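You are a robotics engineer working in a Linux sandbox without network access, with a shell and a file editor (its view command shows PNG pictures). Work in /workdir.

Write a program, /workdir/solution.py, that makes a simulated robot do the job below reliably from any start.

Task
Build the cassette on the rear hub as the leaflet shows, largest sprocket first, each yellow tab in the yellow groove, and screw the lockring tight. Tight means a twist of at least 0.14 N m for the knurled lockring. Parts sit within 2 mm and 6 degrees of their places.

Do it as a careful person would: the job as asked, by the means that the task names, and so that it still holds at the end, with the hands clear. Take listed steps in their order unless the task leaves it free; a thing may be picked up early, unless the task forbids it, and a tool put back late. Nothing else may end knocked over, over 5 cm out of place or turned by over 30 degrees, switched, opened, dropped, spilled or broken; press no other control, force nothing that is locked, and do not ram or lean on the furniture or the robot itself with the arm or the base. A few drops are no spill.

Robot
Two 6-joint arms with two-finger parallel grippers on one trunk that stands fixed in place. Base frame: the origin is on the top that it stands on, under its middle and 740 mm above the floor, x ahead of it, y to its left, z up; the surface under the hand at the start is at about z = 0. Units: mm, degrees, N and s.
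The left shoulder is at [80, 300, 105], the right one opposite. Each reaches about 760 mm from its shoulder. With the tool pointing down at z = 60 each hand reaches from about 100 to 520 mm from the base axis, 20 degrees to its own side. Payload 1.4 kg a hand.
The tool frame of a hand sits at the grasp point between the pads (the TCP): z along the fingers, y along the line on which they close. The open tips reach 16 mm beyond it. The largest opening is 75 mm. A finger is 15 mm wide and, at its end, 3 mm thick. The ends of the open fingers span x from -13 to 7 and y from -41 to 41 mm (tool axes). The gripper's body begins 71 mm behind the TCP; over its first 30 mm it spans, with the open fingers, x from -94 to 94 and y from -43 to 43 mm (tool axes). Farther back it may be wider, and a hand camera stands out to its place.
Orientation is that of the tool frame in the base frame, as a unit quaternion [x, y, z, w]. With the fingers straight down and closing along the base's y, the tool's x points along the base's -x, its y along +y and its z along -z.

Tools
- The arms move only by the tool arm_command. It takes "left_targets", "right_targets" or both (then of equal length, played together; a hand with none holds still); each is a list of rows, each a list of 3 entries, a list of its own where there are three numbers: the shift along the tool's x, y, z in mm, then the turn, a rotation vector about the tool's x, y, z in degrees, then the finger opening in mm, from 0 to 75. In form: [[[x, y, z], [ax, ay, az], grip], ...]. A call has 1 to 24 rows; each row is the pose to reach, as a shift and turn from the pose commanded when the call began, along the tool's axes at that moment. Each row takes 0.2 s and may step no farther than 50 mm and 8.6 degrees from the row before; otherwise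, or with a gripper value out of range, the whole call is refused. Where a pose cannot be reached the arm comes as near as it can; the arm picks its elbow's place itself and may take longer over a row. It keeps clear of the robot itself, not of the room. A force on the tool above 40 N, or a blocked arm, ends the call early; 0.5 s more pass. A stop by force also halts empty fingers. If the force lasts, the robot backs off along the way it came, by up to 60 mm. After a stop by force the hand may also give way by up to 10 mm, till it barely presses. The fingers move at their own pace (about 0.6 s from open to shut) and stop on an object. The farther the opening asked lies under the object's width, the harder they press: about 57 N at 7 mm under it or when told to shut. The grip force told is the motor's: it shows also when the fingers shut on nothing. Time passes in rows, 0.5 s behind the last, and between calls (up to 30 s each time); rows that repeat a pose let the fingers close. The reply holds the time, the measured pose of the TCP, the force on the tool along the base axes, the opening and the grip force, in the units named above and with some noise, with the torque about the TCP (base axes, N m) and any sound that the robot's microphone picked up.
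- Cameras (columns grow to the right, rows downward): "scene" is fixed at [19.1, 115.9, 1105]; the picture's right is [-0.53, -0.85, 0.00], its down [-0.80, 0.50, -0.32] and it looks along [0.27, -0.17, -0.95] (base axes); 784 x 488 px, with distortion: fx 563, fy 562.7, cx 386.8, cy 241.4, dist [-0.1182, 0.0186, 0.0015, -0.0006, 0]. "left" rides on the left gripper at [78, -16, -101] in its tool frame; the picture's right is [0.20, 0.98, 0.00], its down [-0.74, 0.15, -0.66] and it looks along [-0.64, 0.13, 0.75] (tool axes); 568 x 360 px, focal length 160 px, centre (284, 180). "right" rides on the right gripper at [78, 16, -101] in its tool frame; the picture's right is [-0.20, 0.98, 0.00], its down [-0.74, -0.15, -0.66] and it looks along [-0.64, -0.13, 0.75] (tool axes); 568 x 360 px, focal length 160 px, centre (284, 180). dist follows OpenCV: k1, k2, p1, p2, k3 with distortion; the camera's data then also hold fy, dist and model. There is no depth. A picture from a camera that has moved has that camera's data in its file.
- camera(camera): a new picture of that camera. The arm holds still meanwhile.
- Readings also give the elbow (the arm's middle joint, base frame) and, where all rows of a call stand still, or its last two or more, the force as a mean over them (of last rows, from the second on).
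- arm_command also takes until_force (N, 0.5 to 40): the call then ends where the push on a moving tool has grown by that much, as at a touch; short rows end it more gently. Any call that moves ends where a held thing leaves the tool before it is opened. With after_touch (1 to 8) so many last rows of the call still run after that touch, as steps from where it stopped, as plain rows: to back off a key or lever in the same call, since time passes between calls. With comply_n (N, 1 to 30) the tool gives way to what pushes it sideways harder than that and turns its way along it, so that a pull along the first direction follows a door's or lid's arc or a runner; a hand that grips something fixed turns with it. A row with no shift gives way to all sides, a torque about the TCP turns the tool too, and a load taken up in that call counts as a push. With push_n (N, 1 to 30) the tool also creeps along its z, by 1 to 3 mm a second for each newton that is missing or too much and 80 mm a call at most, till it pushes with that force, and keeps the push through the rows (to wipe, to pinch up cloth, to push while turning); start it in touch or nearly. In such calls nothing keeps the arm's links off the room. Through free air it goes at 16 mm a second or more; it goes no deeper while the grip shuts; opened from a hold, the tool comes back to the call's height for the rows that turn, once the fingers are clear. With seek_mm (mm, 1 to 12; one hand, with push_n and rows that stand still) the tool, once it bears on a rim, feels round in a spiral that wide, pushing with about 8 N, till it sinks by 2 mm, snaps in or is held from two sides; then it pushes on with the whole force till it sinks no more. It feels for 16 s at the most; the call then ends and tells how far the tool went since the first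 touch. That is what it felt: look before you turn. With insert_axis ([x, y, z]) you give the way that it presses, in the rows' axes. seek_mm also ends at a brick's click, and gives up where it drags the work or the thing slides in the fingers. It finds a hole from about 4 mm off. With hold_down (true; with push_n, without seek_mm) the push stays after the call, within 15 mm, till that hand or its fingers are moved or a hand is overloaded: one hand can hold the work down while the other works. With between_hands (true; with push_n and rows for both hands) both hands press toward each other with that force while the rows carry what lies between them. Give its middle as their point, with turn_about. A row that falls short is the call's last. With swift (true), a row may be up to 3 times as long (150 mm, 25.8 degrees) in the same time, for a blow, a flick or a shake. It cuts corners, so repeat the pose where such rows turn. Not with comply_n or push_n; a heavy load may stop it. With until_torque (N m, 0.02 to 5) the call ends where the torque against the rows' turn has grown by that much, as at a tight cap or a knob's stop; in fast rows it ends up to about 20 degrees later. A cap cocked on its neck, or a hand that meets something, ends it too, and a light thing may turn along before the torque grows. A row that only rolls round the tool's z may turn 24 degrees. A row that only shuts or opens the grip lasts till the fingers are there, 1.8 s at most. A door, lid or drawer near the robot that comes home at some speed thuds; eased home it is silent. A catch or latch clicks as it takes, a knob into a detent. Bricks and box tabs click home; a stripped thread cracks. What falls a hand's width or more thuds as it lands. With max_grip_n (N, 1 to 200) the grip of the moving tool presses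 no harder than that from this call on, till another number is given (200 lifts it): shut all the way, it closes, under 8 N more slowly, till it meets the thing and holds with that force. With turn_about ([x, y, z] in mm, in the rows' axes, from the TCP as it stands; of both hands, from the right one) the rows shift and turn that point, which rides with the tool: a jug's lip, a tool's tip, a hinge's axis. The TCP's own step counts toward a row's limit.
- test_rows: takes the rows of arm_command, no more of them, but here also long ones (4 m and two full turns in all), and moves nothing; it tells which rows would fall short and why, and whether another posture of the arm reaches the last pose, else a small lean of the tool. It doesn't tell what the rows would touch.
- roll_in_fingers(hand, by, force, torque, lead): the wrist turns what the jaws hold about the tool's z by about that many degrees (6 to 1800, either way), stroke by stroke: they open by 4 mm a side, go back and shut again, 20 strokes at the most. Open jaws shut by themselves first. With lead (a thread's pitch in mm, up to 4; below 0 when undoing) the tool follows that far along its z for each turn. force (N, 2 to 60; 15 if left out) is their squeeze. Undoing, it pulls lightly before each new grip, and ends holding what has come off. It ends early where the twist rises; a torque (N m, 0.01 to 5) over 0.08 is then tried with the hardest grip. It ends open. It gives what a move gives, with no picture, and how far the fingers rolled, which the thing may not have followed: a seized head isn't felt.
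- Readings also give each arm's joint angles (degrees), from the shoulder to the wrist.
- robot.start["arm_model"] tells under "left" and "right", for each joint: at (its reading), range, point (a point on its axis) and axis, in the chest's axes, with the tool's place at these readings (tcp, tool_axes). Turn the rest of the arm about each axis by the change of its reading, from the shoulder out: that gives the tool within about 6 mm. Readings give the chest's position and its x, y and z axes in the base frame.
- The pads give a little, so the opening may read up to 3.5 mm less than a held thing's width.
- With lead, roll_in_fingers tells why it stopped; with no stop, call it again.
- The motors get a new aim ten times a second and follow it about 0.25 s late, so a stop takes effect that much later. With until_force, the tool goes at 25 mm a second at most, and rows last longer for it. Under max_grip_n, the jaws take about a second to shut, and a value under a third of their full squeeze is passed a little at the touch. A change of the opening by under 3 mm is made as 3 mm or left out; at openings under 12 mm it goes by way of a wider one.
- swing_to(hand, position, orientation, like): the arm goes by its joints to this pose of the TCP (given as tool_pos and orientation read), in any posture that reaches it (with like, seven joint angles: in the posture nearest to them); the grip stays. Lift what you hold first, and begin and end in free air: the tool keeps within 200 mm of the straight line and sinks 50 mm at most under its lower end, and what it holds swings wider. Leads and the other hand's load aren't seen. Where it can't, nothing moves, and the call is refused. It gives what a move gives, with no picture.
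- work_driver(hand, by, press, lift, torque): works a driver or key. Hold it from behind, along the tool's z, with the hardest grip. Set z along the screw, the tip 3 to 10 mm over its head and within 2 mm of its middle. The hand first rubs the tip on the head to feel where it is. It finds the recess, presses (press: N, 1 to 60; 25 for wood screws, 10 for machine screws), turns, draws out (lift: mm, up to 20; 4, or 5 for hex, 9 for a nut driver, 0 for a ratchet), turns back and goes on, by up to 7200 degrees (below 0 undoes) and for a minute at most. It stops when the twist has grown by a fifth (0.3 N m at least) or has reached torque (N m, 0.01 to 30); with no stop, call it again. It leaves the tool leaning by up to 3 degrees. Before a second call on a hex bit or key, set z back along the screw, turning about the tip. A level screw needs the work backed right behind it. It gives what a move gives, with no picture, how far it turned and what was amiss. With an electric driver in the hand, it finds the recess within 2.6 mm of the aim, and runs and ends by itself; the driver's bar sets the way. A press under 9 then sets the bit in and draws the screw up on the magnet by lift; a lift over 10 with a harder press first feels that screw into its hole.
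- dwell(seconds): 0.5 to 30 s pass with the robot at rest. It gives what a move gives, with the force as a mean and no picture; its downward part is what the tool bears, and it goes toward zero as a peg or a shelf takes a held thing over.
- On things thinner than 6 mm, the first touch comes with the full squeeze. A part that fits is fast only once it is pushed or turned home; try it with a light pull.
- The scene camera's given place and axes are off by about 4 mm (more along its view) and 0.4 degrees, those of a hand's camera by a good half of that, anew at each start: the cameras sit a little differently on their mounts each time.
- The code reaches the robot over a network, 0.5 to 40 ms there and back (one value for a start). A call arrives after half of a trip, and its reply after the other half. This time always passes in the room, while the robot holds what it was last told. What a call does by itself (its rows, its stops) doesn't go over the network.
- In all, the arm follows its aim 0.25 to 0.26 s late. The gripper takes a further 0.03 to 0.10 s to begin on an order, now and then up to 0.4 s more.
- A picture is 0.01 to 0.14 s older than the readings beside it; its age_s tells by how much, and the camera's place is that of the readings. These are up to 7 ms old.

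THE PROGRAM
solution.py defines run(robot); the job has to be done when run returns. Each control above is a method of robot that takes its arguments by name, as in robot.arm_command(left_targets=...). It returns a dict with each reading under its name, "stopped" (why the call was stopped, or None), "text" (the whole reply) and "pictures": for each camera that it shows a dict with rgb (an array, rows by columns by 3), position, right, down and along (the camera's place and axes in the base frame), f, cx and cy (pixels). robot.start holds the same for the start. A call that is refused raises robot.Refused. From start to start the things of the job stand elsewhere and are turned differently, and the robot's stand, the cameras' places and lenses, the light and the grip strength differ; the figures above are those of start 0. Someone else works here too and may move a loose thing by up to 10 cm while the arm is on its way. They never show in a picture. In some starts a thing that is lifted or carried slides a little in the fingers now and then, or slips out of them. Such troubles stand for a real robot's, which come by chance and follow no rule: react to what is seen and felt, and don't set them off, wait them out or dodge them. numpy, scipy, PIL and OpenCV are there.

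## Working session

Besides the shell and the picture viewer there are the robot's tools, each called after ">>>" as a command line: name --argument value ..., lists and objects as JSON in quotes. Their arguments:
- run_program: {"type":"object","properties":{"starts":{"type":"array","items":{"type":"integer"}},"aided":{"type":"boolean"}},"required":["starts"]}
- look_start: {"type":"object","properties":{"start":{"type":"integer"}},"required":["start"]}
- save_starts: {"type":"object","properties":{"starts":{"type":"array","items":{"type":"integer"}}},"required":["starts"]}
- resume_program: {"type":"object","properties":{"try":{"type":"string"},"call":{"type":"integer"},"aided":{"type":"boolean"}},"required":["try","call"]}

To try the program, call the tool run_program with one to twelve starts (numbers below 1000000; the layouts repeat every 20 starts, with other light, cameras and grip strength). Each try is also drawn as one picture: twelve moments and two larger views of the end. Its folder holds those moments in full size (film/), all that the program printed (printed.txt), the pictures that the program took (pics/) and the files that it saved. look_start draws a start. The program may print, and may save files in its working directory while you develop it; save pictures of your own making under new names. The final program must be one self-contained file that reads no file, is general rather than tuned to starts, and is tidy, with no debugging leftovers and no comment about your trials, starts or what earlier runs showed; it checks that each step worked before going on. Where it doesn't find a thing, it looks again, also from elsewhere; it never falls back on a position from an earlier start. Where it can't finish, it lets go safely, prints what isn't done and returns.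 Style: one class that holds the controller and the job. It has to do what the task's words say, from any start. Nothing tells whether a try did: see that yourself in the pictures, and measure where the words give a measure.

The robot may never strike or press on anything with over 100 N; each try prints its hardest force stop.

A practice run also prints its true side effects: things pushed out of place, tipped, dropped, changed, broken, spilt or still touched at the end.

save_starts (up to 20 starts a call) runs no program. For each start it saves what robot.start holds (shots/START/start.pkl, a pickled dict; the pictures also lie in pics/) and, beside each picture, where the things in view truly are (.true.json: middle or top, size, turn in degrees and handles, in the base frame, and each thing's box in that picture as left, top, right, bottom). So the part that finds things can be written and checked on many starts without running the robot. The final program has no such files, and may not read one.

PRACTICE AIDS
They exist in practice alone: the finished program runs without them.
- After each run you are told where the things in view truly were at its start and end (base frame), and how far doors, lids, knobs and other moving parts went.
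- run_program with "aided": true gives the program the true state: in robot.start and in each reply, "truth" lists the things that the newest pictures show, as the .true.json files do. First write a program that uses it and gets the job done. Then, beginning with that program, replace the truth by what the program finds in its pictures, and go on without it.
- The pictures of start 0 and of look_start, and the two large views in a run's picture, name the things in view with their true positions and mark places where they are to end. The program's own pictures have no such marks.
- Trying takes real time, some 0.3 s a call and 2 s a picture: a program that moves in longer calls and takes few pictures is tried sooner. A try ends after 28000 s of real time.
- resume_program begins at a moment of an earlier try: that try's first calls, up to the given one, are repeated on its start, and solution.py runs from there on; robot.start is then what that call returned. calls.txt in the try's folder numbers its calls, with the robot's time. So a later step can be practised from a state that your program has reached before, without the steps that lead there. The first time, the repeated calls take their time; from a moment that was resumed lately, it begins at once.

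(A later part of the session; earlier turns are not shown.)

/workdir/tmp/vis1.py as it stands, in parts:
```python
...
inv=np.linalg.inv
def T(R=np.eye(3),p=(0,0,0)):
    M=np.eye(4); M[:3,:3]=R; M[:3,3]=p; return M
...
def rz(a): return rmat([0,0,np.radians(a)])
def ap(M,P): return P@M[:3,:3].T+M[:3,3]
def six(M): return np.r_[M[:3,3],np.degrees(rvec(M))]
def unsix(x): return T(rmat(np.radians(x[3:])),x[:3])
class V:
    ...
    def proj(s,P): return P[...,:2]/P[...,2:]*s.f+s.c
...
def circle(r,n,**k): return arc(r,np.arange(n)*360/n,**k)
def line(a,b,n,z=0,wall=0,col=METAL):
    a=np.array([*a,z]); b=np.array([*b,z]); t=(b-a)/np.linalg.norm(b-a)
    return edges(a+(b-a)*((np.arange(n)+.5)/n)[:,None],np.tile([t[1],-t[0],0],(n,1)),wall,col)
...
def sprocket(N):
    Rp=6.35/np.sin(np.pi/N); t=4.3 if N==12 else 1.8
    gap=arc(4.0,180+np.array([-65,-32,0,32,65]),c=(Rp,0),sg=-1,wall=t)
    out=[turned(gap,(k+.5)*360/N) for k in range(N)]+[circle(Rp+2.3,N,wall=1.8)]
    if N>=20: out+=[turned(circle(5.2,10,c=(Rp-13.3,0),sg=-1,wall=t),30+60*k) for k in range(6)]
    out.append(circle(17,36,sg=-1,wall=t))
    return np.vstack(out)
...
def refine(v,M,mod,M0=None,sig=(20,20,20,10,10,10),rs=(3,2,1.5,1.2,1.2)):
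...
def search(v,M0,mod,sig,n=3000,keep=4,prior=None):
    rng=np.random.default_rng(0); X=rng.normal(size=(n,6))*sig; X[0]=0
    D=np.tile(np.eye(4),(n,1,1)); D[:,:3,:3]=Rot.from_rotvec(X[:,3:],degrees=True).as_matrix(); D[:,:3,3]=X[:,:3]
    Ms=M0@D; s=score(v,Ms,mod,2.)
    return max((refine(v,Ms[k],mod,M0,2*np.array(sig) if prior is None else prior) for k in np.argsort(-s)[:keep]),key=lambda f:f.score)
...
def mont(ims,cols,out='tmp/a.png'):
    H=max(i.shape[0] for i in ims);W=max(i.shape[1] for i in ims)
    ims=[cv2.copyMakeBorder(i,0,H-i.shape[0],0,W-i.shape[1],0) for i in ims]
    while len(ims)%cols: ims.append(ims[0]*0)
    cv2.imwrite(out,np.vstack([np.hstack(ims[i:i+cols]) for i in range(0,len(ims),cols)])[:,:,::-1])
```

```bash
cd /workdir; cat tmp/lib1.py; tail -60 solution.py
```

```text
import pickle
from scipy.spatial.transform import Slerp
np.set_printoptions(suppress=True,linewidth=200,precision=2)
D=np.diag([-1.,1,-1])
def ry(a): return Rot.from_euler('y',a,degrees=True).as_matrix()
def rx(a): return Rot.from_euler('x',a,degrees=True).as_matrix()
def ori(yaw=0,lean=0): return rz(yaw)@ry(-lean)@D
def rvec(R): return cv2.Rodrigues(np.ascontiguousarray(R))[0].ravel()
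def rmat(v): return cv2.Rodrigues(np.array(v,float))[0]
IDX=[0,1,3,4,5,6]
class X:
    def __init__(s,robot):
        s.r=robot; s.last=robot.start; s.log=[]; s.m={}; s.qc={}; s.grip={}; s.kf={}; s.P={}; s.q={}
        for h in ('left','right'):
            m=robot.start['arm_model'][h]; ax=np.array(m['axis'])[IDX]
            c=np.array(robot.start['chest position'])*0+[0,0,105]
            s.m[h]=dict(ax=ax/np.linalg.norm(ax,axis=1)[:,None],pt=np.array(m['point'])[IDX]+c,at=np.array(m['at'])[IDX],rng=np.array(m['range'])[IDX],T=T(Rot.from_matrix(np.array(m['tool_axes']).T).as_matrix(),m['tcp']+c))
            s.grip[h]=75; s.q[h]=s.readq(h); s.qc[h]=s.q[h].copy()
            s.kf[h]=np.c_[np.zeros(6),[.3,.9,.65,.45,.4,.55]]; s.P[h]=np.array([np.diag([.3**2,.15**2])]*6)
    def fk(s,h,q,jac=False):
        m=s.m[h]; M=np.eye(4); A=[];Pp=[]
        for a,p,d in zip(m['ax'],m['pt'],np.radians(q-m['at'])):
            A.append(M[:3,:3]@a); Pp.append(ap(M,p)); R=rmat(a*d); M=M@T(R,p-R@p)
        M=M@m['T']
        if jac: A=np.array(A); return M,np.vstack([np.cross(A,M[:3,3]-np.array(Pp)).T,A.T])
        return M
    def ik(s,h,G,q=None):
        q=(s.q[h] if q is None else q).copy(); W=np.array([1,1,1,200,200,200.]); r=s.m[h]['rng']
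        for i in range(40):
            M,J=s.fk(h,q,True); e=np.r_[G[:3,3]-M[:3,3],rvec(G[:3,:3]@M[:3,:3].T)]*W
            if np.linalg.norm(e)<.01: break
            J=J*W[:,None]; q=np.clip(q+np.degrees(np.linalg.solve(J.T@J+10*np.eye(6),J.T@e)).clip(-20,20),r[:,0]+1,r[:,1]-1)
        return q,np.linalg.norm(e)
    def pose(s,h): return T(Rot.from_quat(s.last[h+'_orientation']).as_matrix(),s.last[h+'_tool_pos'])
    def readq(s,h): return s.ik(h,s.pose(h),np.array(s.last[h+'_joint angles'])[IDX])[0]
    def go(s,h,G,grip=None,step=30,astep=7,hold=0,free=True,comp=True,tag='',quiet=False,**kw):
        if grip is not None: s.grip[h]=grip
        q0=s.q[h]; M0=s.fk(h,q0); rv=rvec(M0[:3,:3].T@G[:3,:3]); d=G[:3,3]-M0[:3,3]
        n=int(min(22-hold,max(1,np.ceil(np.linalg.norm(d)/step),np.ceil(np.degrees(np.linalg.norm(rv))/astep))))
        ts=list(np.arange(1,n+1)/n)
        if np.linalg.norm(d)/n>6: ts=ts[:-1]+[1-.35/n,1-.1/n,1]
        q=q0; C0=inv(s.fk(h,s.qc[h])); rows=[]; lag=s.qc[h]-q0; bias,b=s.kf[h].T; ref=q0.copy(); dirn=np.zeros(6)
        for t in ts:
            q,e=s.ik(h,T(M0[:3,:3]@rmat(rv*t),M0[:3,3]+d*t),q)
            mv=abs(q-ref)>.06; dirn[mv]=np.sign(q-ref)[mv]; ref[mv]=q[mv]
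            if comp: lag=np.where(dirn!=0,bias+b*dirn,lag)
            C=C0@s.fk(h,q+lag); rows.append([C[:3,3].tolist(),np.degrees(rvec(C[:3,:3])).tolist(),s.grip[h]])
        if e>1: print('UNREACHABLE',e)
        rows+=[rows[-1]]*hold
        s.last=s.r.arm_command(**{h+'_targets':rows},**kw); s.qc[h]=q+lag; s.q[h]=q1=s.readq(h)
        if s.last['stopped']: s.qc[h]=q1.copy()
        elif free:
            for i in range(6):
                P=s.P[h][i]; P+=np.diag([.03**2+(.002*np.linalg.norm(d))**2,(.0004*np.linalg.norm(d))**2])
                if dirn[i]*(q1[i]-q0[i])>.15:
                    H=np.array([1,dirn[i]]); K=P@H/(H@P@H+(.15 if np.linalg.norm(d)<20 else .3)**2); s.kf[h][i]+=K*(s.qc[h][i]-q1[i]-H@s.kf[h][i]); P-=np.outer(K,H@P)
        M=s.pose(h)
        if not quiet: print(tag,h[0],G[:3,3].round(1),'err',(M[:3,3]-G[:3,3]).round(1),np.degrees(rvec(M[:3,:3]@G[:3,:3].T)).round(1),'F',s.last[h+'_ft_force'],'w',s.last[h+'_width'],s.last[h+'_finger_force'],s.last['stopped'] or '')
        return s.last
    def settle(s,h,G,n=4,tol=.4,**kw):
        for i in range(n):
            s.go(h,G,quiet=True,**kw); M=s.pose(h); e=np.linalg.norm(M[:3,3]-G[:3,3]); a=np.degrees(np.linalg.norm(rvec(M[:3,:3]@G[:3,:3].T)))
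            if e<tol and a<.4: break
        print('settle',h[0],G[:3,3].round(1),i+1,round(e,2),round(a,2))
    def pic(s,c,tag=''):
        r=s.r.camera(camera=c); p=r['pictures'][c]
        s.log.append(dict(tag=tag,c=c,pic=p,truth=r.get('truth'),H={h:s.pose(h) for h in s.m},w={h:s.last[h+'_width'] for h in s.m})); pickle.dump(s.log,open('log.pkl','wb'))
        return V(p)
    def see(s,h,W,N,E=np.eye(4),span=9):
        v=s.pic(h,'see%d'%N); mod=sprocket(N); M=inv(v.T)@inv(E)@W
        if span: M=coarse(v,M,mod,span)
        M,e=fit(v,M,mod); E=W@inv(v.T@M); tp=s.pose(h)[:3,3]
        print('see',N,'true-read',ap(E,tp)-tp,np.degrees(rvec(E[:3,:3])),round(e,2))
        return E
    def truth(s,name):
        t=s.last['truth']; t=t['things'] if isinstance(t,dict) else t
        return [(x['centre'],x['yaw'],x['tilt']) for x in t if x['name'].startswith(name)]
        ts=list(np.arange(1,n+1)/n)
        if np.linalg.norm(d)/n>6: ts=ts[:-1]+[1-.35/n,1-.1/n,1]
        q=q0; C0=inv(s.fk(h,s.qc[h])); rows=[]; lag=s.qc[h]-q0; bias,b=s.kf[h].T; ref=q0.copy(); dirn=np.zeros(6)
        for t in ts:
            q,e=s.ik(h,T(M0[:3,:3]@rmat(rv*t),M0[:3,3]+d*t),q)
            mv=abs(q-ref)>.06; dirn[mv]=np.sign(q-ref)[mv]; ref[mv]=q[mv]
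            if comp: lag=np.where(dirn!=0,bias+b*dirn,lag)
            C=C0@s.fk(h,q+lag); rows.append([C[:3,3].tolist(),np.degrees(rvec(C[:3,:3])).tolist(),s.grip[h]])
        if e>1: print('UNREACHABLE',e)
        rows+=[rows[-1]]*hold
        s.last=s.r.arm_command(**{h+'_targets':rows},**kw); s.qc[h]=q+lag; s.q[h]=q1=s.readq(h)
        if s.last['stopped']: s.qc[h]=q1.copy()
        elif free:
            for i in range(6):
                P=s.P[h][i]; P+=np.diag([.03**2+(.002*np.linalg.norm(d))**2,(.0004*np.linalg.norm(d))**2])
                if dirn[i]*(q1[i]-q0[i])>.15:
                    H=np.array([1,dirn[i]]); K=P@H/(H@P@H+(.15 if np.linalg.norm(d)<20 else .3)**2); s.kf[h][i]+=K*(s.qc[h][i]-q1[i]-H@s.kf[h][i]); P-=np.outer(K,H@P)
        M=s.pose(h)
        if not quiet: print(tag,h[0],G[:3,3].round(1),'err',(M[:3,3]-G[:3,3]).round(1),np.degrees(rvec(M[:3,:3]@G[:3,:3].T)).round(1),'F',s.last[h+'_ft_force'],'w',s.last[h+'_width'],s.last[h+'_finger_force'],s.last['stopped'] or '')
        return s.last
    def settle(s,h,G,n=4,tol=.4,**kw):
        for i in range(n):
            s.go(h,G,quiet=True,**kw); M=s.pose(h); e=np.linalg.norm(M[:3,3]-G[:3,3]); a=np.degrees(np.linalg.norm(rvec(M[:3,:3]@G[:3,:3].T)))
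            if e<tol and a<.4: break
        print('settle',h[0],G[:3,3].round(1),i+1,round(e,2),round(a,2))
    def pic(s,c,tag=''):
        r=s.r.camera(camera=c); p=r['pictures'][c]
        s.log.append(dict(tag=tag,c=c,pic=p,truth=r.get('truth'),H={h:s.pose(h) for h in s.m},w={h:s.last[h+'_width'] for h in s.m})); pickle.dump(s.log,open('log.pkl','wb'))
        return V(p)
    def see(s,h,W,N,E=np.eye(4),span=9):
        v=s.pic(h,'see%d'%N); mod=sprocket(N); M=inv(v.T)@inv(E)@W
        if span: M=coarse(v,M,mod,span)
        M,e=fit(v,M,mod); E=W@inv(v.T@M); tp=s.pose(h)[:3,3]
        print('see',N,'true-read',ap(E,tp)-tp,np.degrees(rvec(E[:3,:3])),round(e,2))
        return E
    def truth(s,name):
        t=s.last['truth']; t=t['things'] if isinstance(t,dict) else t
        return [(x['centre'],x['yaw'],x['tilt']) for x in t if x['name'].startswith(name)]
def run(robot):
    x=X(robot); h='right'
    W=T(rz(-73-90),(438,-310,18)); tip=T(p=(9,2.6,13.7))
    def at(dx,dy,z,lean=30): return T(ori(17,lean),ap(T(rz(17),(438,-310,18)),np.array([dx,dy,z])))@inv(tip)
    x.settle(h,at(10,0,25),grip=57,n=2)
    E=x.see(h,W,22)
    for dx in (-12,-1.5,1):
        x.settle(h,inv(E)@at(dx,0,5),n=2); E=x.see(h,W,22,E,0)
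        x.settle(h,inv(E)@at(dx,0,3),n=3,tol=.7)
        for z in (0,-4,-9): x.go(h,inv(E)@at(dx,0,z),step=2,free=False,tag='dx %d z %d'%(dx,z),quiet=z>-9)
        E2=x.see(h,W,22,E,0); print('TIP true', (inv(T(rz(17),(438,-310,18)))@E2@x.pose(h)@tip)[:3,3])
        x.go(h,inv(E)@at(dx,0,8),step=4,free=False,quiet=True)
    x.settle(h,inv(E)@at(4,-30,5,10),n=2,grip=46); E=x.see(h,W,22,E,0)
    x.settle(h,inv(E)@at(-4,-30,-4,10),n=3,step=3)
    x.go(h,x.pose(h),grip=0,hold=8,max_grip_n=20,comp=False,free=False)
    x.pic(h)
    x.go(h,inv(E)@at(-4,-30,30,10),step=6)
    x.pic(h); print(x.truth('twenty two'))
    x.go(h,inv(E)@at(-4,-30,150,10))
    x.pic(h); print(x.truth('twenty two'))
    robot.dwell(seconds=10)
    x.pic(h); print(x.truth('twenty two'))
```

View /workdir/start0/pics/000_scene.png

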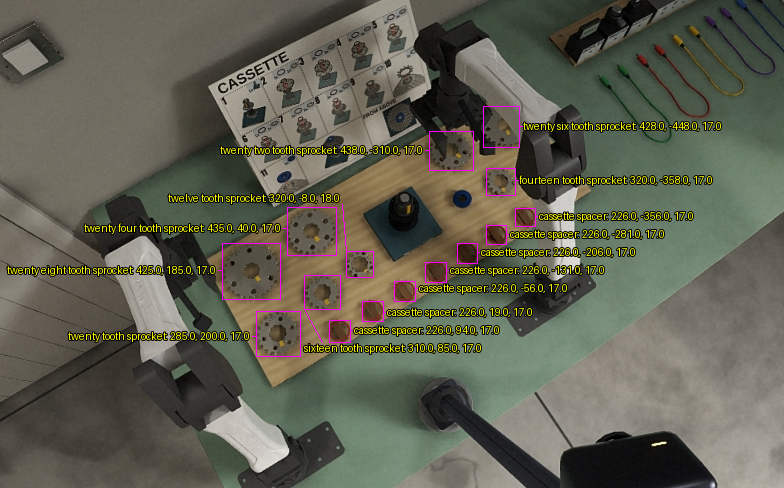

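```bash
cd /workdir; cat tmp/v.py; ls runs/002_start0/pics | head -60; cat runs/007_start0/printed.txt; python tmp/v.py tmp/a.png 1.5 2 0,0,568,360 runs/002_start0/pics/004_right.png runs/002_start0/pics/006_right.png runs/002_start0/pics/009_right.png runs/002_start0/pics/011_right.png
```

```text
import sys,cv2,numpy as np
# usage: v.py out scale cols x0,y0,x1,y1 files...
out,sc,cols,box=sys.argv[1],float(sys.argv[2]),int(sys.argv[3]),[int(v) for v in sys.argv[4].split(',')]
ims=[]
for f in sys.argv[5:]:
    im=cv2.imread(f)[box[1]:box[3],box[0]:box[2]]
    im=cv2.resize(im,None,fx=sc,fy=sc,interpolation=cv2.INTER_CUBIC)
    cv2.putText(im,f.split('/')[-1][:-4],(3,14),0,0.5,(255,0,255),1)
    ims.append(im)
H=max(i.shape[0] for i in ims);W=max(i.shape[1] for i in ims)
ims=[cv2.copyMakeBorder(i,0,H-i.shape[0],0,W-i.shape[1],0) for i in ims]
while len(ims)%cols: ims.append(ims[0]*0)
cv2.imwrite(out,np.vstack([np.hstack(ims[i:i+cols]) for i in range(0,len(ims),cols)]))
000_left.json
000_left.png
000_right.json
000_right.png
000_scene.json
000_scene.png
002_right.json
002_right.png
004_right.json
004_right.png
006_right.json
006_right.png
009_right.json
009_right.png
011_right.json
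011_right.png
014_right.json
014_right.png
017_right.json
017_right.png
019_right.json
019_right.png
021_right.json
021_right.png
023_left.json
023_left.png
026_left.json
026_left.png
027_scene.json
027_scene.png
settle r [ 449.2 -309.3   59.4] 2 1.02 0.35
see 22 true-read [ 4.54 -0.49 -6.31] [1.34 3.32 1.12] 0.28
settle r [ 424.3 -315.1   44.4] 2 2.23 0.18
see 22 true-read [ 6.51  2.37 -7.62] [1.13 3.29 1.79] 0.49
settle r [ 421.5 -318.    45. ] 3 1.95 0.49
dx -12 z -9 r [ 422.2 -318.3   33. ] err [1.4 0.4 7. ] [ 0.2 -0.5  0.1] F [-2.6, 0.2, 4.1] w 57.0 0.0 
see 22 true-read [ 6.29  1.98 -6.23] [1.4  3.8  2.35] 0.81
TIP true [-10.41  -0.57  -0.58]
settle r [ 431.5 -315.2   47.5] 2 0.56 0.34
see 22 true-read [ 5.21 -0.12 -6.48] [1.26 3.33 1.27] 0.43
settle r [ 433.3 -312.6   43.9] 3 0.48 0.12
dx -1 z -9 r [ 434.  -312.9   31.9] err [2.  0.2 8.3] [ 0.  -0.7 -0. ] F [-1.2, -0.1, 5.8] w 57.0 0.1 
see 22 true-read [ 5.17  0.35 -5.7 ] [1.46 3.12 1.67] 0.28
TIP true [ 1.64 -0.59  0.12]
settle r [ 435.5 -311.9   46. ] 2 0.7 0.32
see 22 true-read [ 4.87 -0.84 -6.42] [1.12 3.48 1.38] 0.5
settle r [ 435.9 -311.1   43.8] 1 0.59 0.21
dx 1 z -9 r [ 436.6 -311.3   31.8] err [1.5 1.2 8.2] [ 0.1 -0.5  0. ] F [-1.1, -0.5, 5.4] w 57.0 0.2 
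see 22 true-read [ 5.18 -0.52 -5.77] [1.07 3.55 1.46] 0.48
TIP true [ 4.04  0.46 -0.15]
settle r [ 452.1 -337.7   46. ] 2 1.09 0.27
see 22 true-read [ 5.67  3.25 -7.35] [-1.01 -0.53  0.54] 0.72
settle r [ 444.1 -343.5   36.4] 3 1.05 0.15
 r [ 443.6 -342.9   35.6] err [-0.3 -1.3  0.6] [-0.1 -0.2  0.1] F [-0.9, -0.5, -0.9] w 0.0 27.3 
 r [ 444.4 -344.1   70.3] err [-0.3 -0.  -1.4] [ 0.1  0.2 -0.1] F [-0.3, -0.1, -1.4] w 0.0 27.3 
[([434.0, -296.0, 17.0], -74.0, 0)]
UNREACHABLE 37.81445786804204
 r [ 445.5 -346.2  190.3] err [42.9 -5.9  5.6] [ -1.1 -10.    0. ] F [-0.5, 0.7, -1.4] w 0.0 27.4 
[([434.0, -296.0, 17.0], -74.0, 0)]
[([434.0, -296.0, 17.0], -74.0, 0)]
```

View /workdir/tmp/a.png

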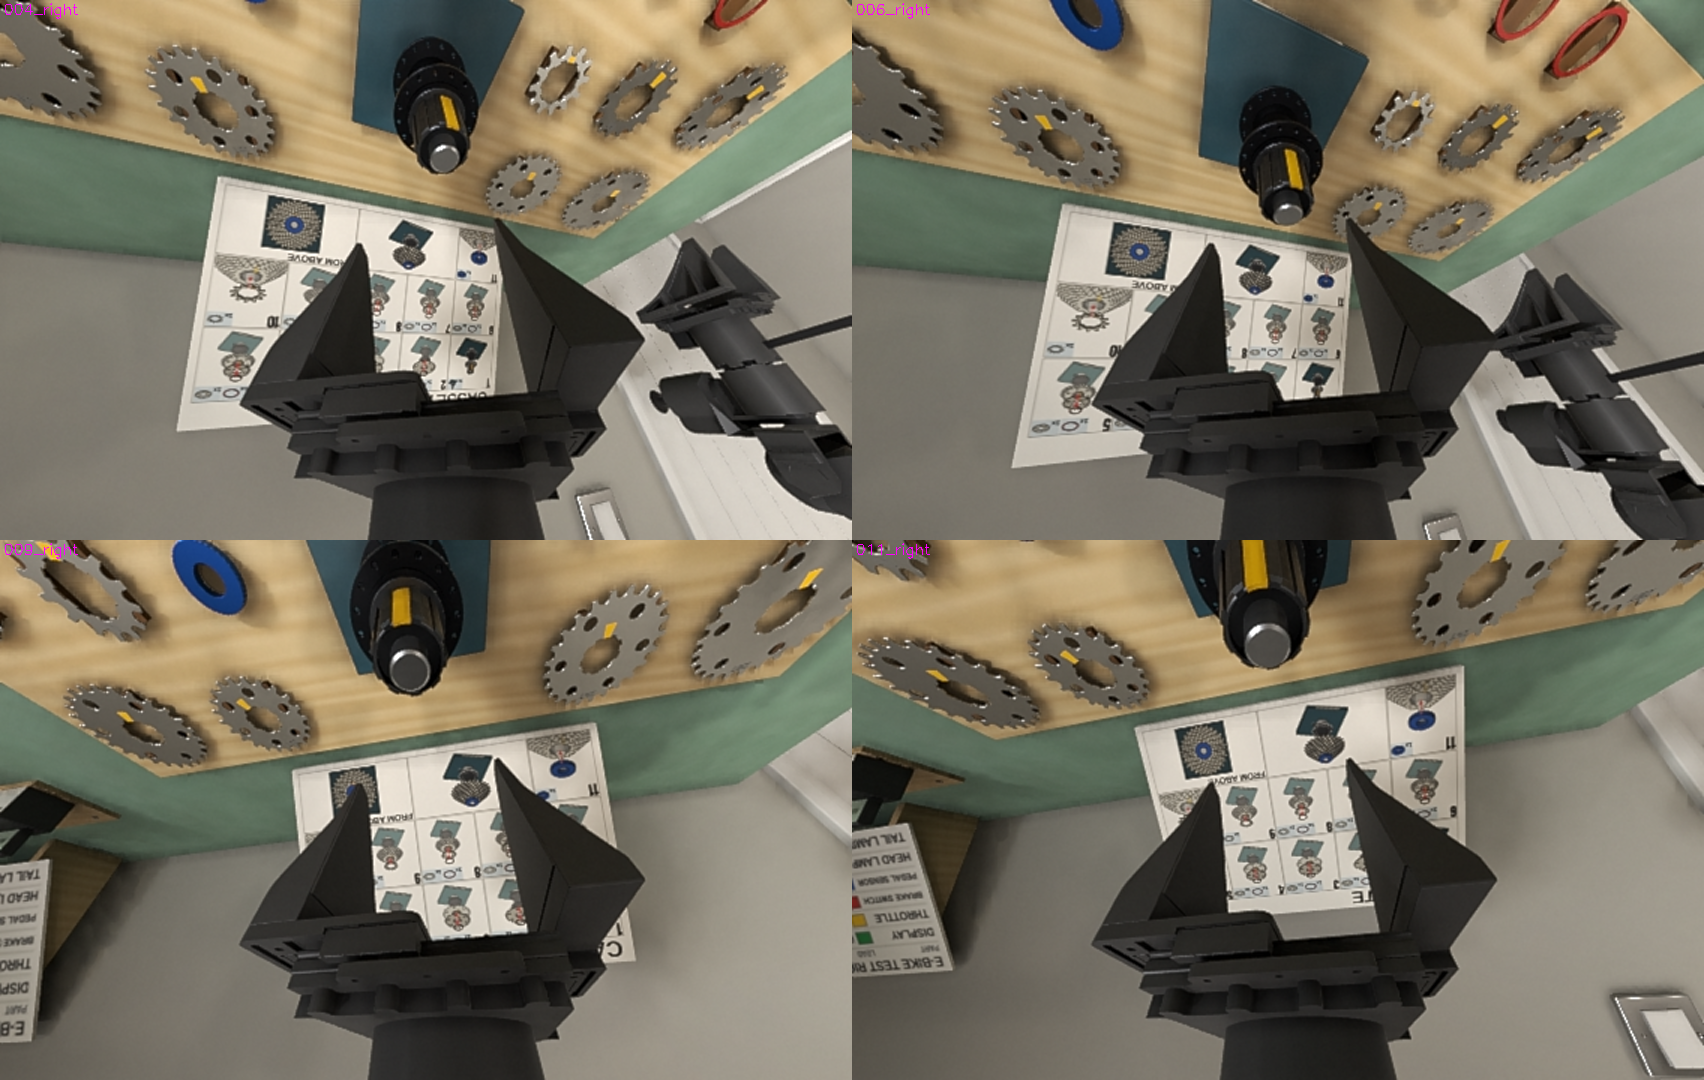

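```bash
cd /workdir; cat > tmp/t7.py <<'E'
import sys; sys.path.insert(0,'tmp')
from vis1 import *
SP={28:(425,185,-82),26:(428,-448,-104),24:(435,40,-85),22:(438,-310,-73),20:(285,200,-99),18:(295,-465,-78),16:(310,85,-96),14:(320,-358,-106),12:(320,-8,-80)}
def placed(m,W):
    m=m.copy(); m[:,:3]=ap(W,m[:,:3])
    for k in (3,6): m[:,k:k+3]=m[:,k:k+3]@W[:3,:3].T
    return m
def world(N): x,y,a=SP[N]; return T(rz(a-90),(x,y,17.8 if N>12 else 20.3))
def campose(v,sig=(5,5,4,1.5,1.5,3)):
    Cs=[];fits=[]
    for N in SP:
        M=inv(v.T)@world(N); c=M[:3,3]; u=v.proj(c)
        if c[2]>50 and 20<u[0]<548 and 15<u[1]<230:
            f=search(v,M,sprocket(N),(12,12,6,2,2,3)); fits.append((f.score*N,N,f))
    fits.sort(key=lambda t:-t[0])
    s,N,f=fits[0]; O=T(p=(350,-130,0))
    mod=np.vstack([placed(sprocket(n),inv(O)@world(n)) for s,n,g in fits])
    best=None
    for s,N,f in fits[:3]:
        g=refine(v,f.M@inv(world(N))@O,mod,rs=(3,3,2,2,1.5,1.2,1.2))
        if best is None or g.score>best.score: best=g
    print([(n,round(g.score,2)) for s,n,g in fits],best.rms,best.score,best.grow,np.sqrt(np.diag(best.cov)),six(v.T@best.M@inv(O)))
    return best.M,mod
if __name__=='__main__':
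    out=[]
    for k in (4,6,9,11):
        v=V('runs/002_start0/pics/%03d_right.png'%k); M,mod=campose(v); out.append((v,M))
    pickle.dump([(v.rgb,M,v.f,v.c) for v,M in out],open('tmp/hubviews.pkl','wb'))
E
python tmp/t7.py; grep -o '"name": "[a-z ]*hub[^}]*}' -r runs/00*/ shots | head -3
```

```text
[(22, np.float64(0.79)), (24, np.float64(0.55)), (28, np.float64(0.43)), (16, np.float64(0.66)), (12, np.float64(0.85)), (20, np.float64(0.44))] 0.30427913974792115 0.38372570898396396 0.09039013680722277 [0.14 0.21 0.21 0.07 0.15 0.04] [ 10.97  13.13 -11.01   0.41  -2.96  -0.84]
[(22, np.float64(0.75)), (28, np.float64(0.41)), (24, np.float64(0.47)), (16, np.float64(0.64)), (12, np.float64(0.82)), (20, np.float64(0.39))] 0.27893578193269397 0.3900151662152223 0.06675399641077193 [0.15 0.21 0.18 0.06 0.12 0.04] [ 10.54  14.69 -15.07   0.39  -3.69  -1.03]
[(28, np.float64(0.6)), (22, np.float64(0.71)), (24, np.float64(0.64)), (26, np.float64(0.53)), (14, np.float64(0.79))] 0.2700338995553091 0.5116139105287625 0.021993106300838883 [0.09 0.19 0.13 0.04 0.1  0.03] [ 13.46  15.49 -19.78   0.33  -3.88  -1.29]
[(22, np.float64(0.73)), (26, np.float64(0.5))] 0.2575891155273459 0.6047769685586294 -0.05647353336174963 [0.94 0.67 1.48 0.18 0.25 0.14] [ 8.77 19.49 -8.6   1.47 -3.76 -0.91]
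shots/13/pics/000_scene.true.json:"name": "rear hub", "centre": [300.0, -180.0, 79.0], "size": [120.0, 120.0, 141.0], "yaw": -90.0, "tilt": 0, "foot_top_z": [9.0, 150.0], "box": [365, 249, 420, 288]}
shots/13/pics/000_right.true.json:"name": "rear hub", "centre": [300.0, -180.0, 79.0], "size": [120.0, 120.0, 141.0], "yaw": -90.0, "tilt": 0, "foot_top_z": [9.0, 150.0], "box": [321, 0, 502, 80]}
shots/13/pics/000_left.true.json:"name": "rear hub", "centre": [300.0, -180.0, 79.0], "size": [120.0, 120.0, 141.0], "yaw": -90.0, "tilt": 0, "foot_top_z": [9.0, 150.0]}
```

```bash
cd /workdir; cat > tmp/t8.py <<'E'
import sys; sys.path.insert(0,'tmp')
from vis1 import *
vs=pickle.load(open('tmp/hubviews.pkl','rb'))
ims=[]
for (rgb,M,f,c),box in zip(vs,[(225,0,355,125),(220,0,350,155),(205,0,335,110),(215,0,345,95)]):
    sc=7
    im=cv2.resize(rgb[box[1]:box[3],box[0]:box[2]],None,fx=sc,fy=sc,interpolation=cv2.INTER_CUBIC)
    im=((im/255.)**.55*255).astype(np.uint8)
    def pts(P,col=(255,0,255)):
        C=ap(M,np.array(P,float)); u=(C[:,:2]/C[:,2:]*f+c-box[:2]+.5)*sc-.5
        for p in u: cv2.circle(im,tuple(int(round(k)) for k in p),1,col,-1)
    pts(circle(8.5,24,z=150)[:,:3]); pts(circle(17.4,36,z=135)[:,:3],(0,255,0))
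    for a,b in [((-60,-60),(60,-60)),((60,-60),(60,60)),((60,60),(-60,60)),((-60,60),(-60,-60))]: pts(line(a,b,20,z=17)[:,:3])
    pts([[-16.2,y,z] for y in(-3,3) for z in range(95,136,5)],(0,255,255))
    ims.append(im)
mont(ims,2)
E
python tmp/t8.py
```

```text
(no output)
```

View /workdir/tmp/a.png

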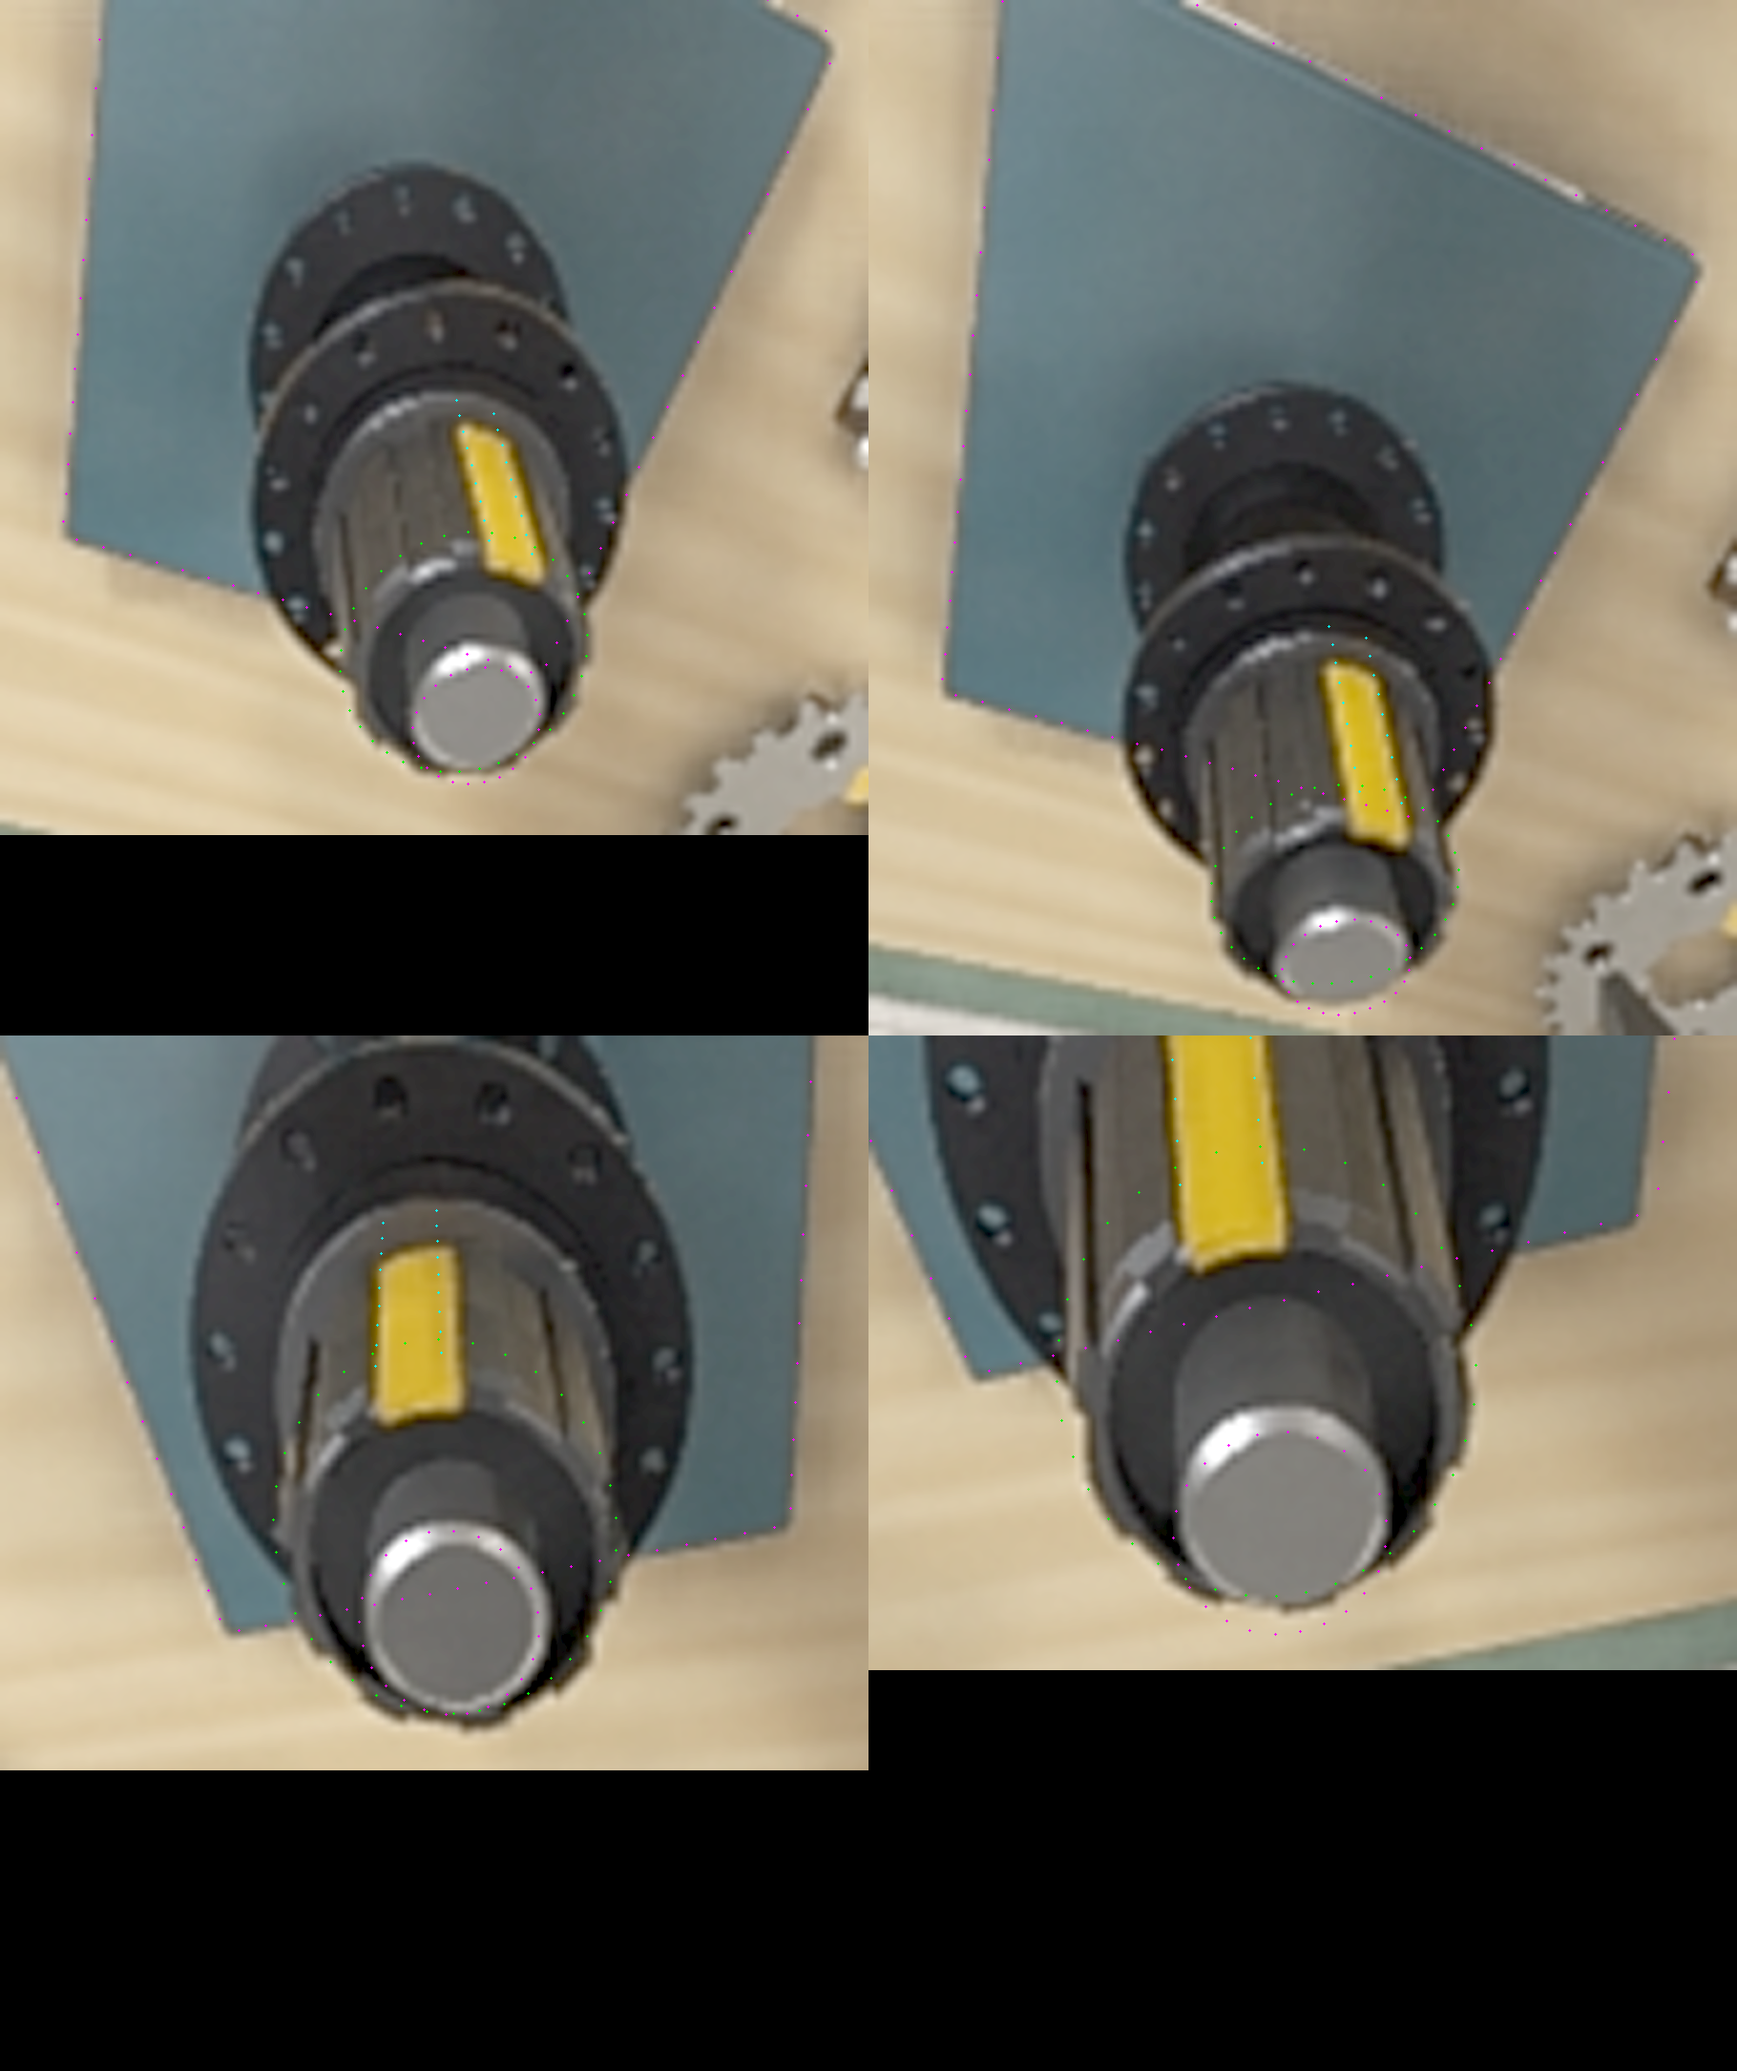

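```bash
cd /workdir; python - <<'E'
import sys; sys.path.insert(0,'tmp')
from vis1 import *
ims=[]
for s,h in [(4,'right'),(4,'left'),(9,'right'),(9,'left')]:
    v=V('shots/%d/pics/000_%s.png'%(s,h)); x0=150 if h=='right' else 138
    im=cv2.resize(v.rgb[130:300,x0:x0+290],None,fx=3,fy=3,interpolation=cv2.INTER_CUBIC); ims.append(((im/255.)**.6*255).astype(np.uint8))
mont(ims,2)
E
```

```text
(no output)
```

View /workdir/tmp/a.png

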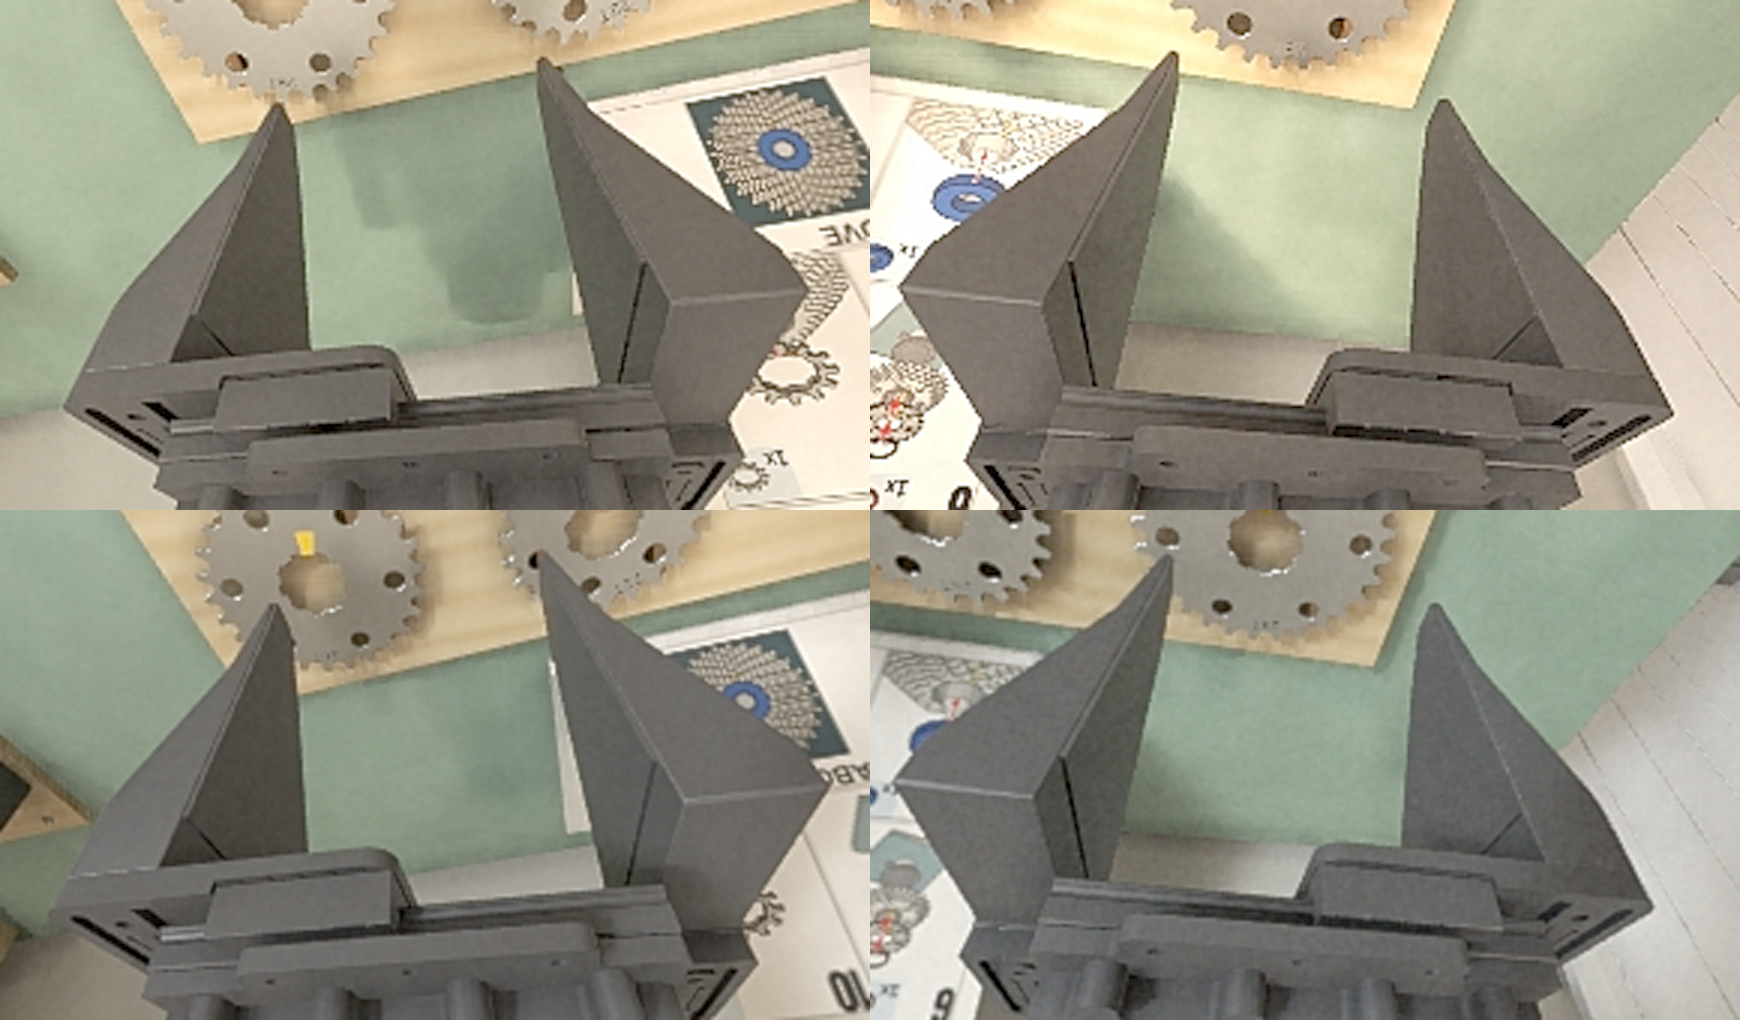

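```bash
cd /workdir; cat > tmp/t9.py <<'E'
import sys; sys.path.insert(0,'tmp')
from vis1 import *
def mount(s,h):
    st=pickle.load(open('shots/%d/start.pkl'%s,'rb')); H=T(Rot.from_quat(st[h+'_orientation']).as_matrix(),st[h+'_tool_pos']); v=V(st['pictures'][h]); return v,inv(H)@v.T,st[h+'_width']
if __name__=='__main__':
    for h in ('right','left'):
        X=np.array([six(mount(s,h)[1]) for s in range(20)]); print(h,X.mean(0),X.std(0))
    v,C,w=mount(4,'right')
    def back(u,y):
        u=np.array(u)/3+[150,130]-1/3; d=C[:3,:3]@np.r_[(u-v.c)/v.f,1]; return C[:3,3]+d*(y-C[1,3])/d[1]
    for u in [(281,106),(293,126),(300,190),(308,348),(240,203),(188,322)]: print(1,u,back(u,-37.5))
    for u in [(539,60),(538,84),(556,180),(577,290),(600,383),(590,165),(645,262)]: print(2,u,back(u,37.5))
E
python tmp/t9.py
```

```text
right [  78.61   16.14 -100.81  -29.51  -36.2    96.81] [0.86 0.91 0.15 0.07 0.07 0.08]
left [  78.5   -16.2  -100.83  -34.34  -27.97   74.7 ] [0.6  0.67 0.19 0.06 0.08 0.08]
1 (281, 106) [  3.92 -37.5   17.14]
1 (293, 126) [ -5.5  -37.5   19.11]
1 (300, 190) [-19.24 -37.5    3.94]
1 (308, 348) [-44.26 -37.5  -34.75]
1 (240, 203) [  7.46 -37.5  -25.6 ]
1 (188, 322) [ 10.47 -37.5  -56.71]
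2 (539, 60) [ 9.18 37.5   9.46]
2 (538, 84) [ 0.21 37.5  11.51]
2 (556, 180) [-16.87  37.5   -9.33]
2 (577, 290) [-34.53  37.5  -31.74]
2 (600, 383) [-41.61  37.5  -52.01]
2 (590, 165) [ 12.98  37.5  -34.95]
2 (645, 262) [ 17.92  37.5  -60.17]
```

```bash
cd /workdir; cat > tmp/t10.py <<'E'
import sys; sys.path.insert(0,'tmp')
from vis1 import *
from t9 import mount
from scipy.optimize import least_squares
DARK=(-.33,-.33,-.33)
def seg(a,b,n,N,col=DARK):
    a=np.array(a,float); b=np.array(b,float); t=(b-a)/np.linalg.norm(b-a); P=a+(b-a)*((np.arange(n)+.5)/n)[:,None]
    return np.c_[P,np.tile(np.r_[N,t,0,col],(n,1))]
def fingers(p,w):
    A,B,B2,O,O1,O2=p[0:2],p[2:4],p[4:6],p[6:9],p[9:12],p[12:15]; out=[]
    for s in (-1,1):
        f=lambda q:(q[0],s*(w/2+(q[2] if len(q)>2 else 0)),q[1])
        out+=[seg(f(A),f(B),4,(0,-s,0)),seg(f(B),f(B2),16,(0,-s,0)),seg(f(O),f(O1),10,(0,s,0)),seg(f(O1),f(O2),10,(0,s,0)),seg(f(A),f(O),2,(1,0,1))]
    return np.vstack(out)
NOM={'right':unsix(np.array([78.55,16.15,-100.82,-29.51,-36.2,96.81])),'left':unsix(np.array([78.55,-16.15,-100.82,-34.34,-27.97,74.7]))}
p=np.array([5.4,14.9,-3.9,16.7,-36,-30,5.4,14.9,2,8,-15,6,13,-45,20.])
vs=[(h,)+mount(s,h) for s in range(20) for h in NOM]
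if __name__=='__main__':
  C=NOM['right']@T(); v=vs[8][1]; C=C.copy(); C[1,3]-=1.05
  def back(u,z):
    u=np.array(u)/3+[150,130]-1/3; d=C[:3,:3]@np.r_[(u-v.c)/v.f,1]; return C[:3,3]+d*(z-C[2,3])/d[2]
  for a,b in [((274,105),(548,62)),((235,172),(603,118)),((116,302),(785,248))]:
    for z in (15,5,-5,-15,-25,-35,-45,-55): print(z,back(a,z),back(b,z))
    print()
E
python tmp/t10.py
```

```text
15 [  4.66 -38.73  15.  ] [ 3.06 40.9  15.  ]
5 [ 11.04 -34.08   5.  ] [ 9.58 38.68  5.  ]
-5 [ 17.42 -29.43  -5.  ] [16.1  36.45 -5.  ]
-15 [ 23.8  -24.79 -15.  ] [ 22.62  34.22 -15.  ]
-25 [ 30.18 -20.14 -25.  ] [ 29.13  31.99 -25.  ]
-35 [ 36.56 -15.49 -35.  ] [ 35.65  29.76 -35.  ]
-45 [ 42.94 -10.84 -45.  ] [ 42.17  27.54 -45.  ]
-55 [ 49.32  -6.2  -55.  ] [ 48.69  25.31 -55.  ]

15 [-18.61 -61.73  15.  ] [-20.12  57.12  15.  ]
5 [-10.22 -55.1    5.  ] [-11.6   53.49   5.  ]
-5 [ -1.83 -48.47  -5.  ] [-3.08 49.86 -5.  ]
-15 [  6.56 -41.83 -15.  ] [  5.44  46.23 -15.  ]
-25 [ 14.95 -35.2  -25.  ] [ 13.96  42.61 -25.  ]
-35 [ 23.34 -28.56 -35.  ] [ 22.48  38.98 -35.  ]
-45 [ 31.73 -21.93 -45.  ] [ 31.    35.35 -45.  ]
-55 [ 40.11 -15.3  -55.  ] [ 39.52  31.72 -55.  ]

15 [ -82.16 -147.22   15.  ] [-100.4   131.03   15.  ]
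5 [ -68.29 -133.21    5.  ] [-84.95 121.02   5.  ]
-5 [ -54.41 -119.19   -5.  ] [-69.49 111.01  -5.  ]
-15 [ -40.53 -105.18  -15.  ] [-54.04 101.   -15.  ]
-25 [-26.66 -91.16 -25.  ] [-38.59  90.99 -25.  ]
-35 [-12.78 -77.15 -35.  ] [-23.14  80.98 -35.  ]
-45 [  1.09 -63.13 -45.  ] [ -7.69  70.97 -45.  ]
-55 [ 14.97 -49.12 -55.  ] [  7.76  60.96 -55.  ]
```

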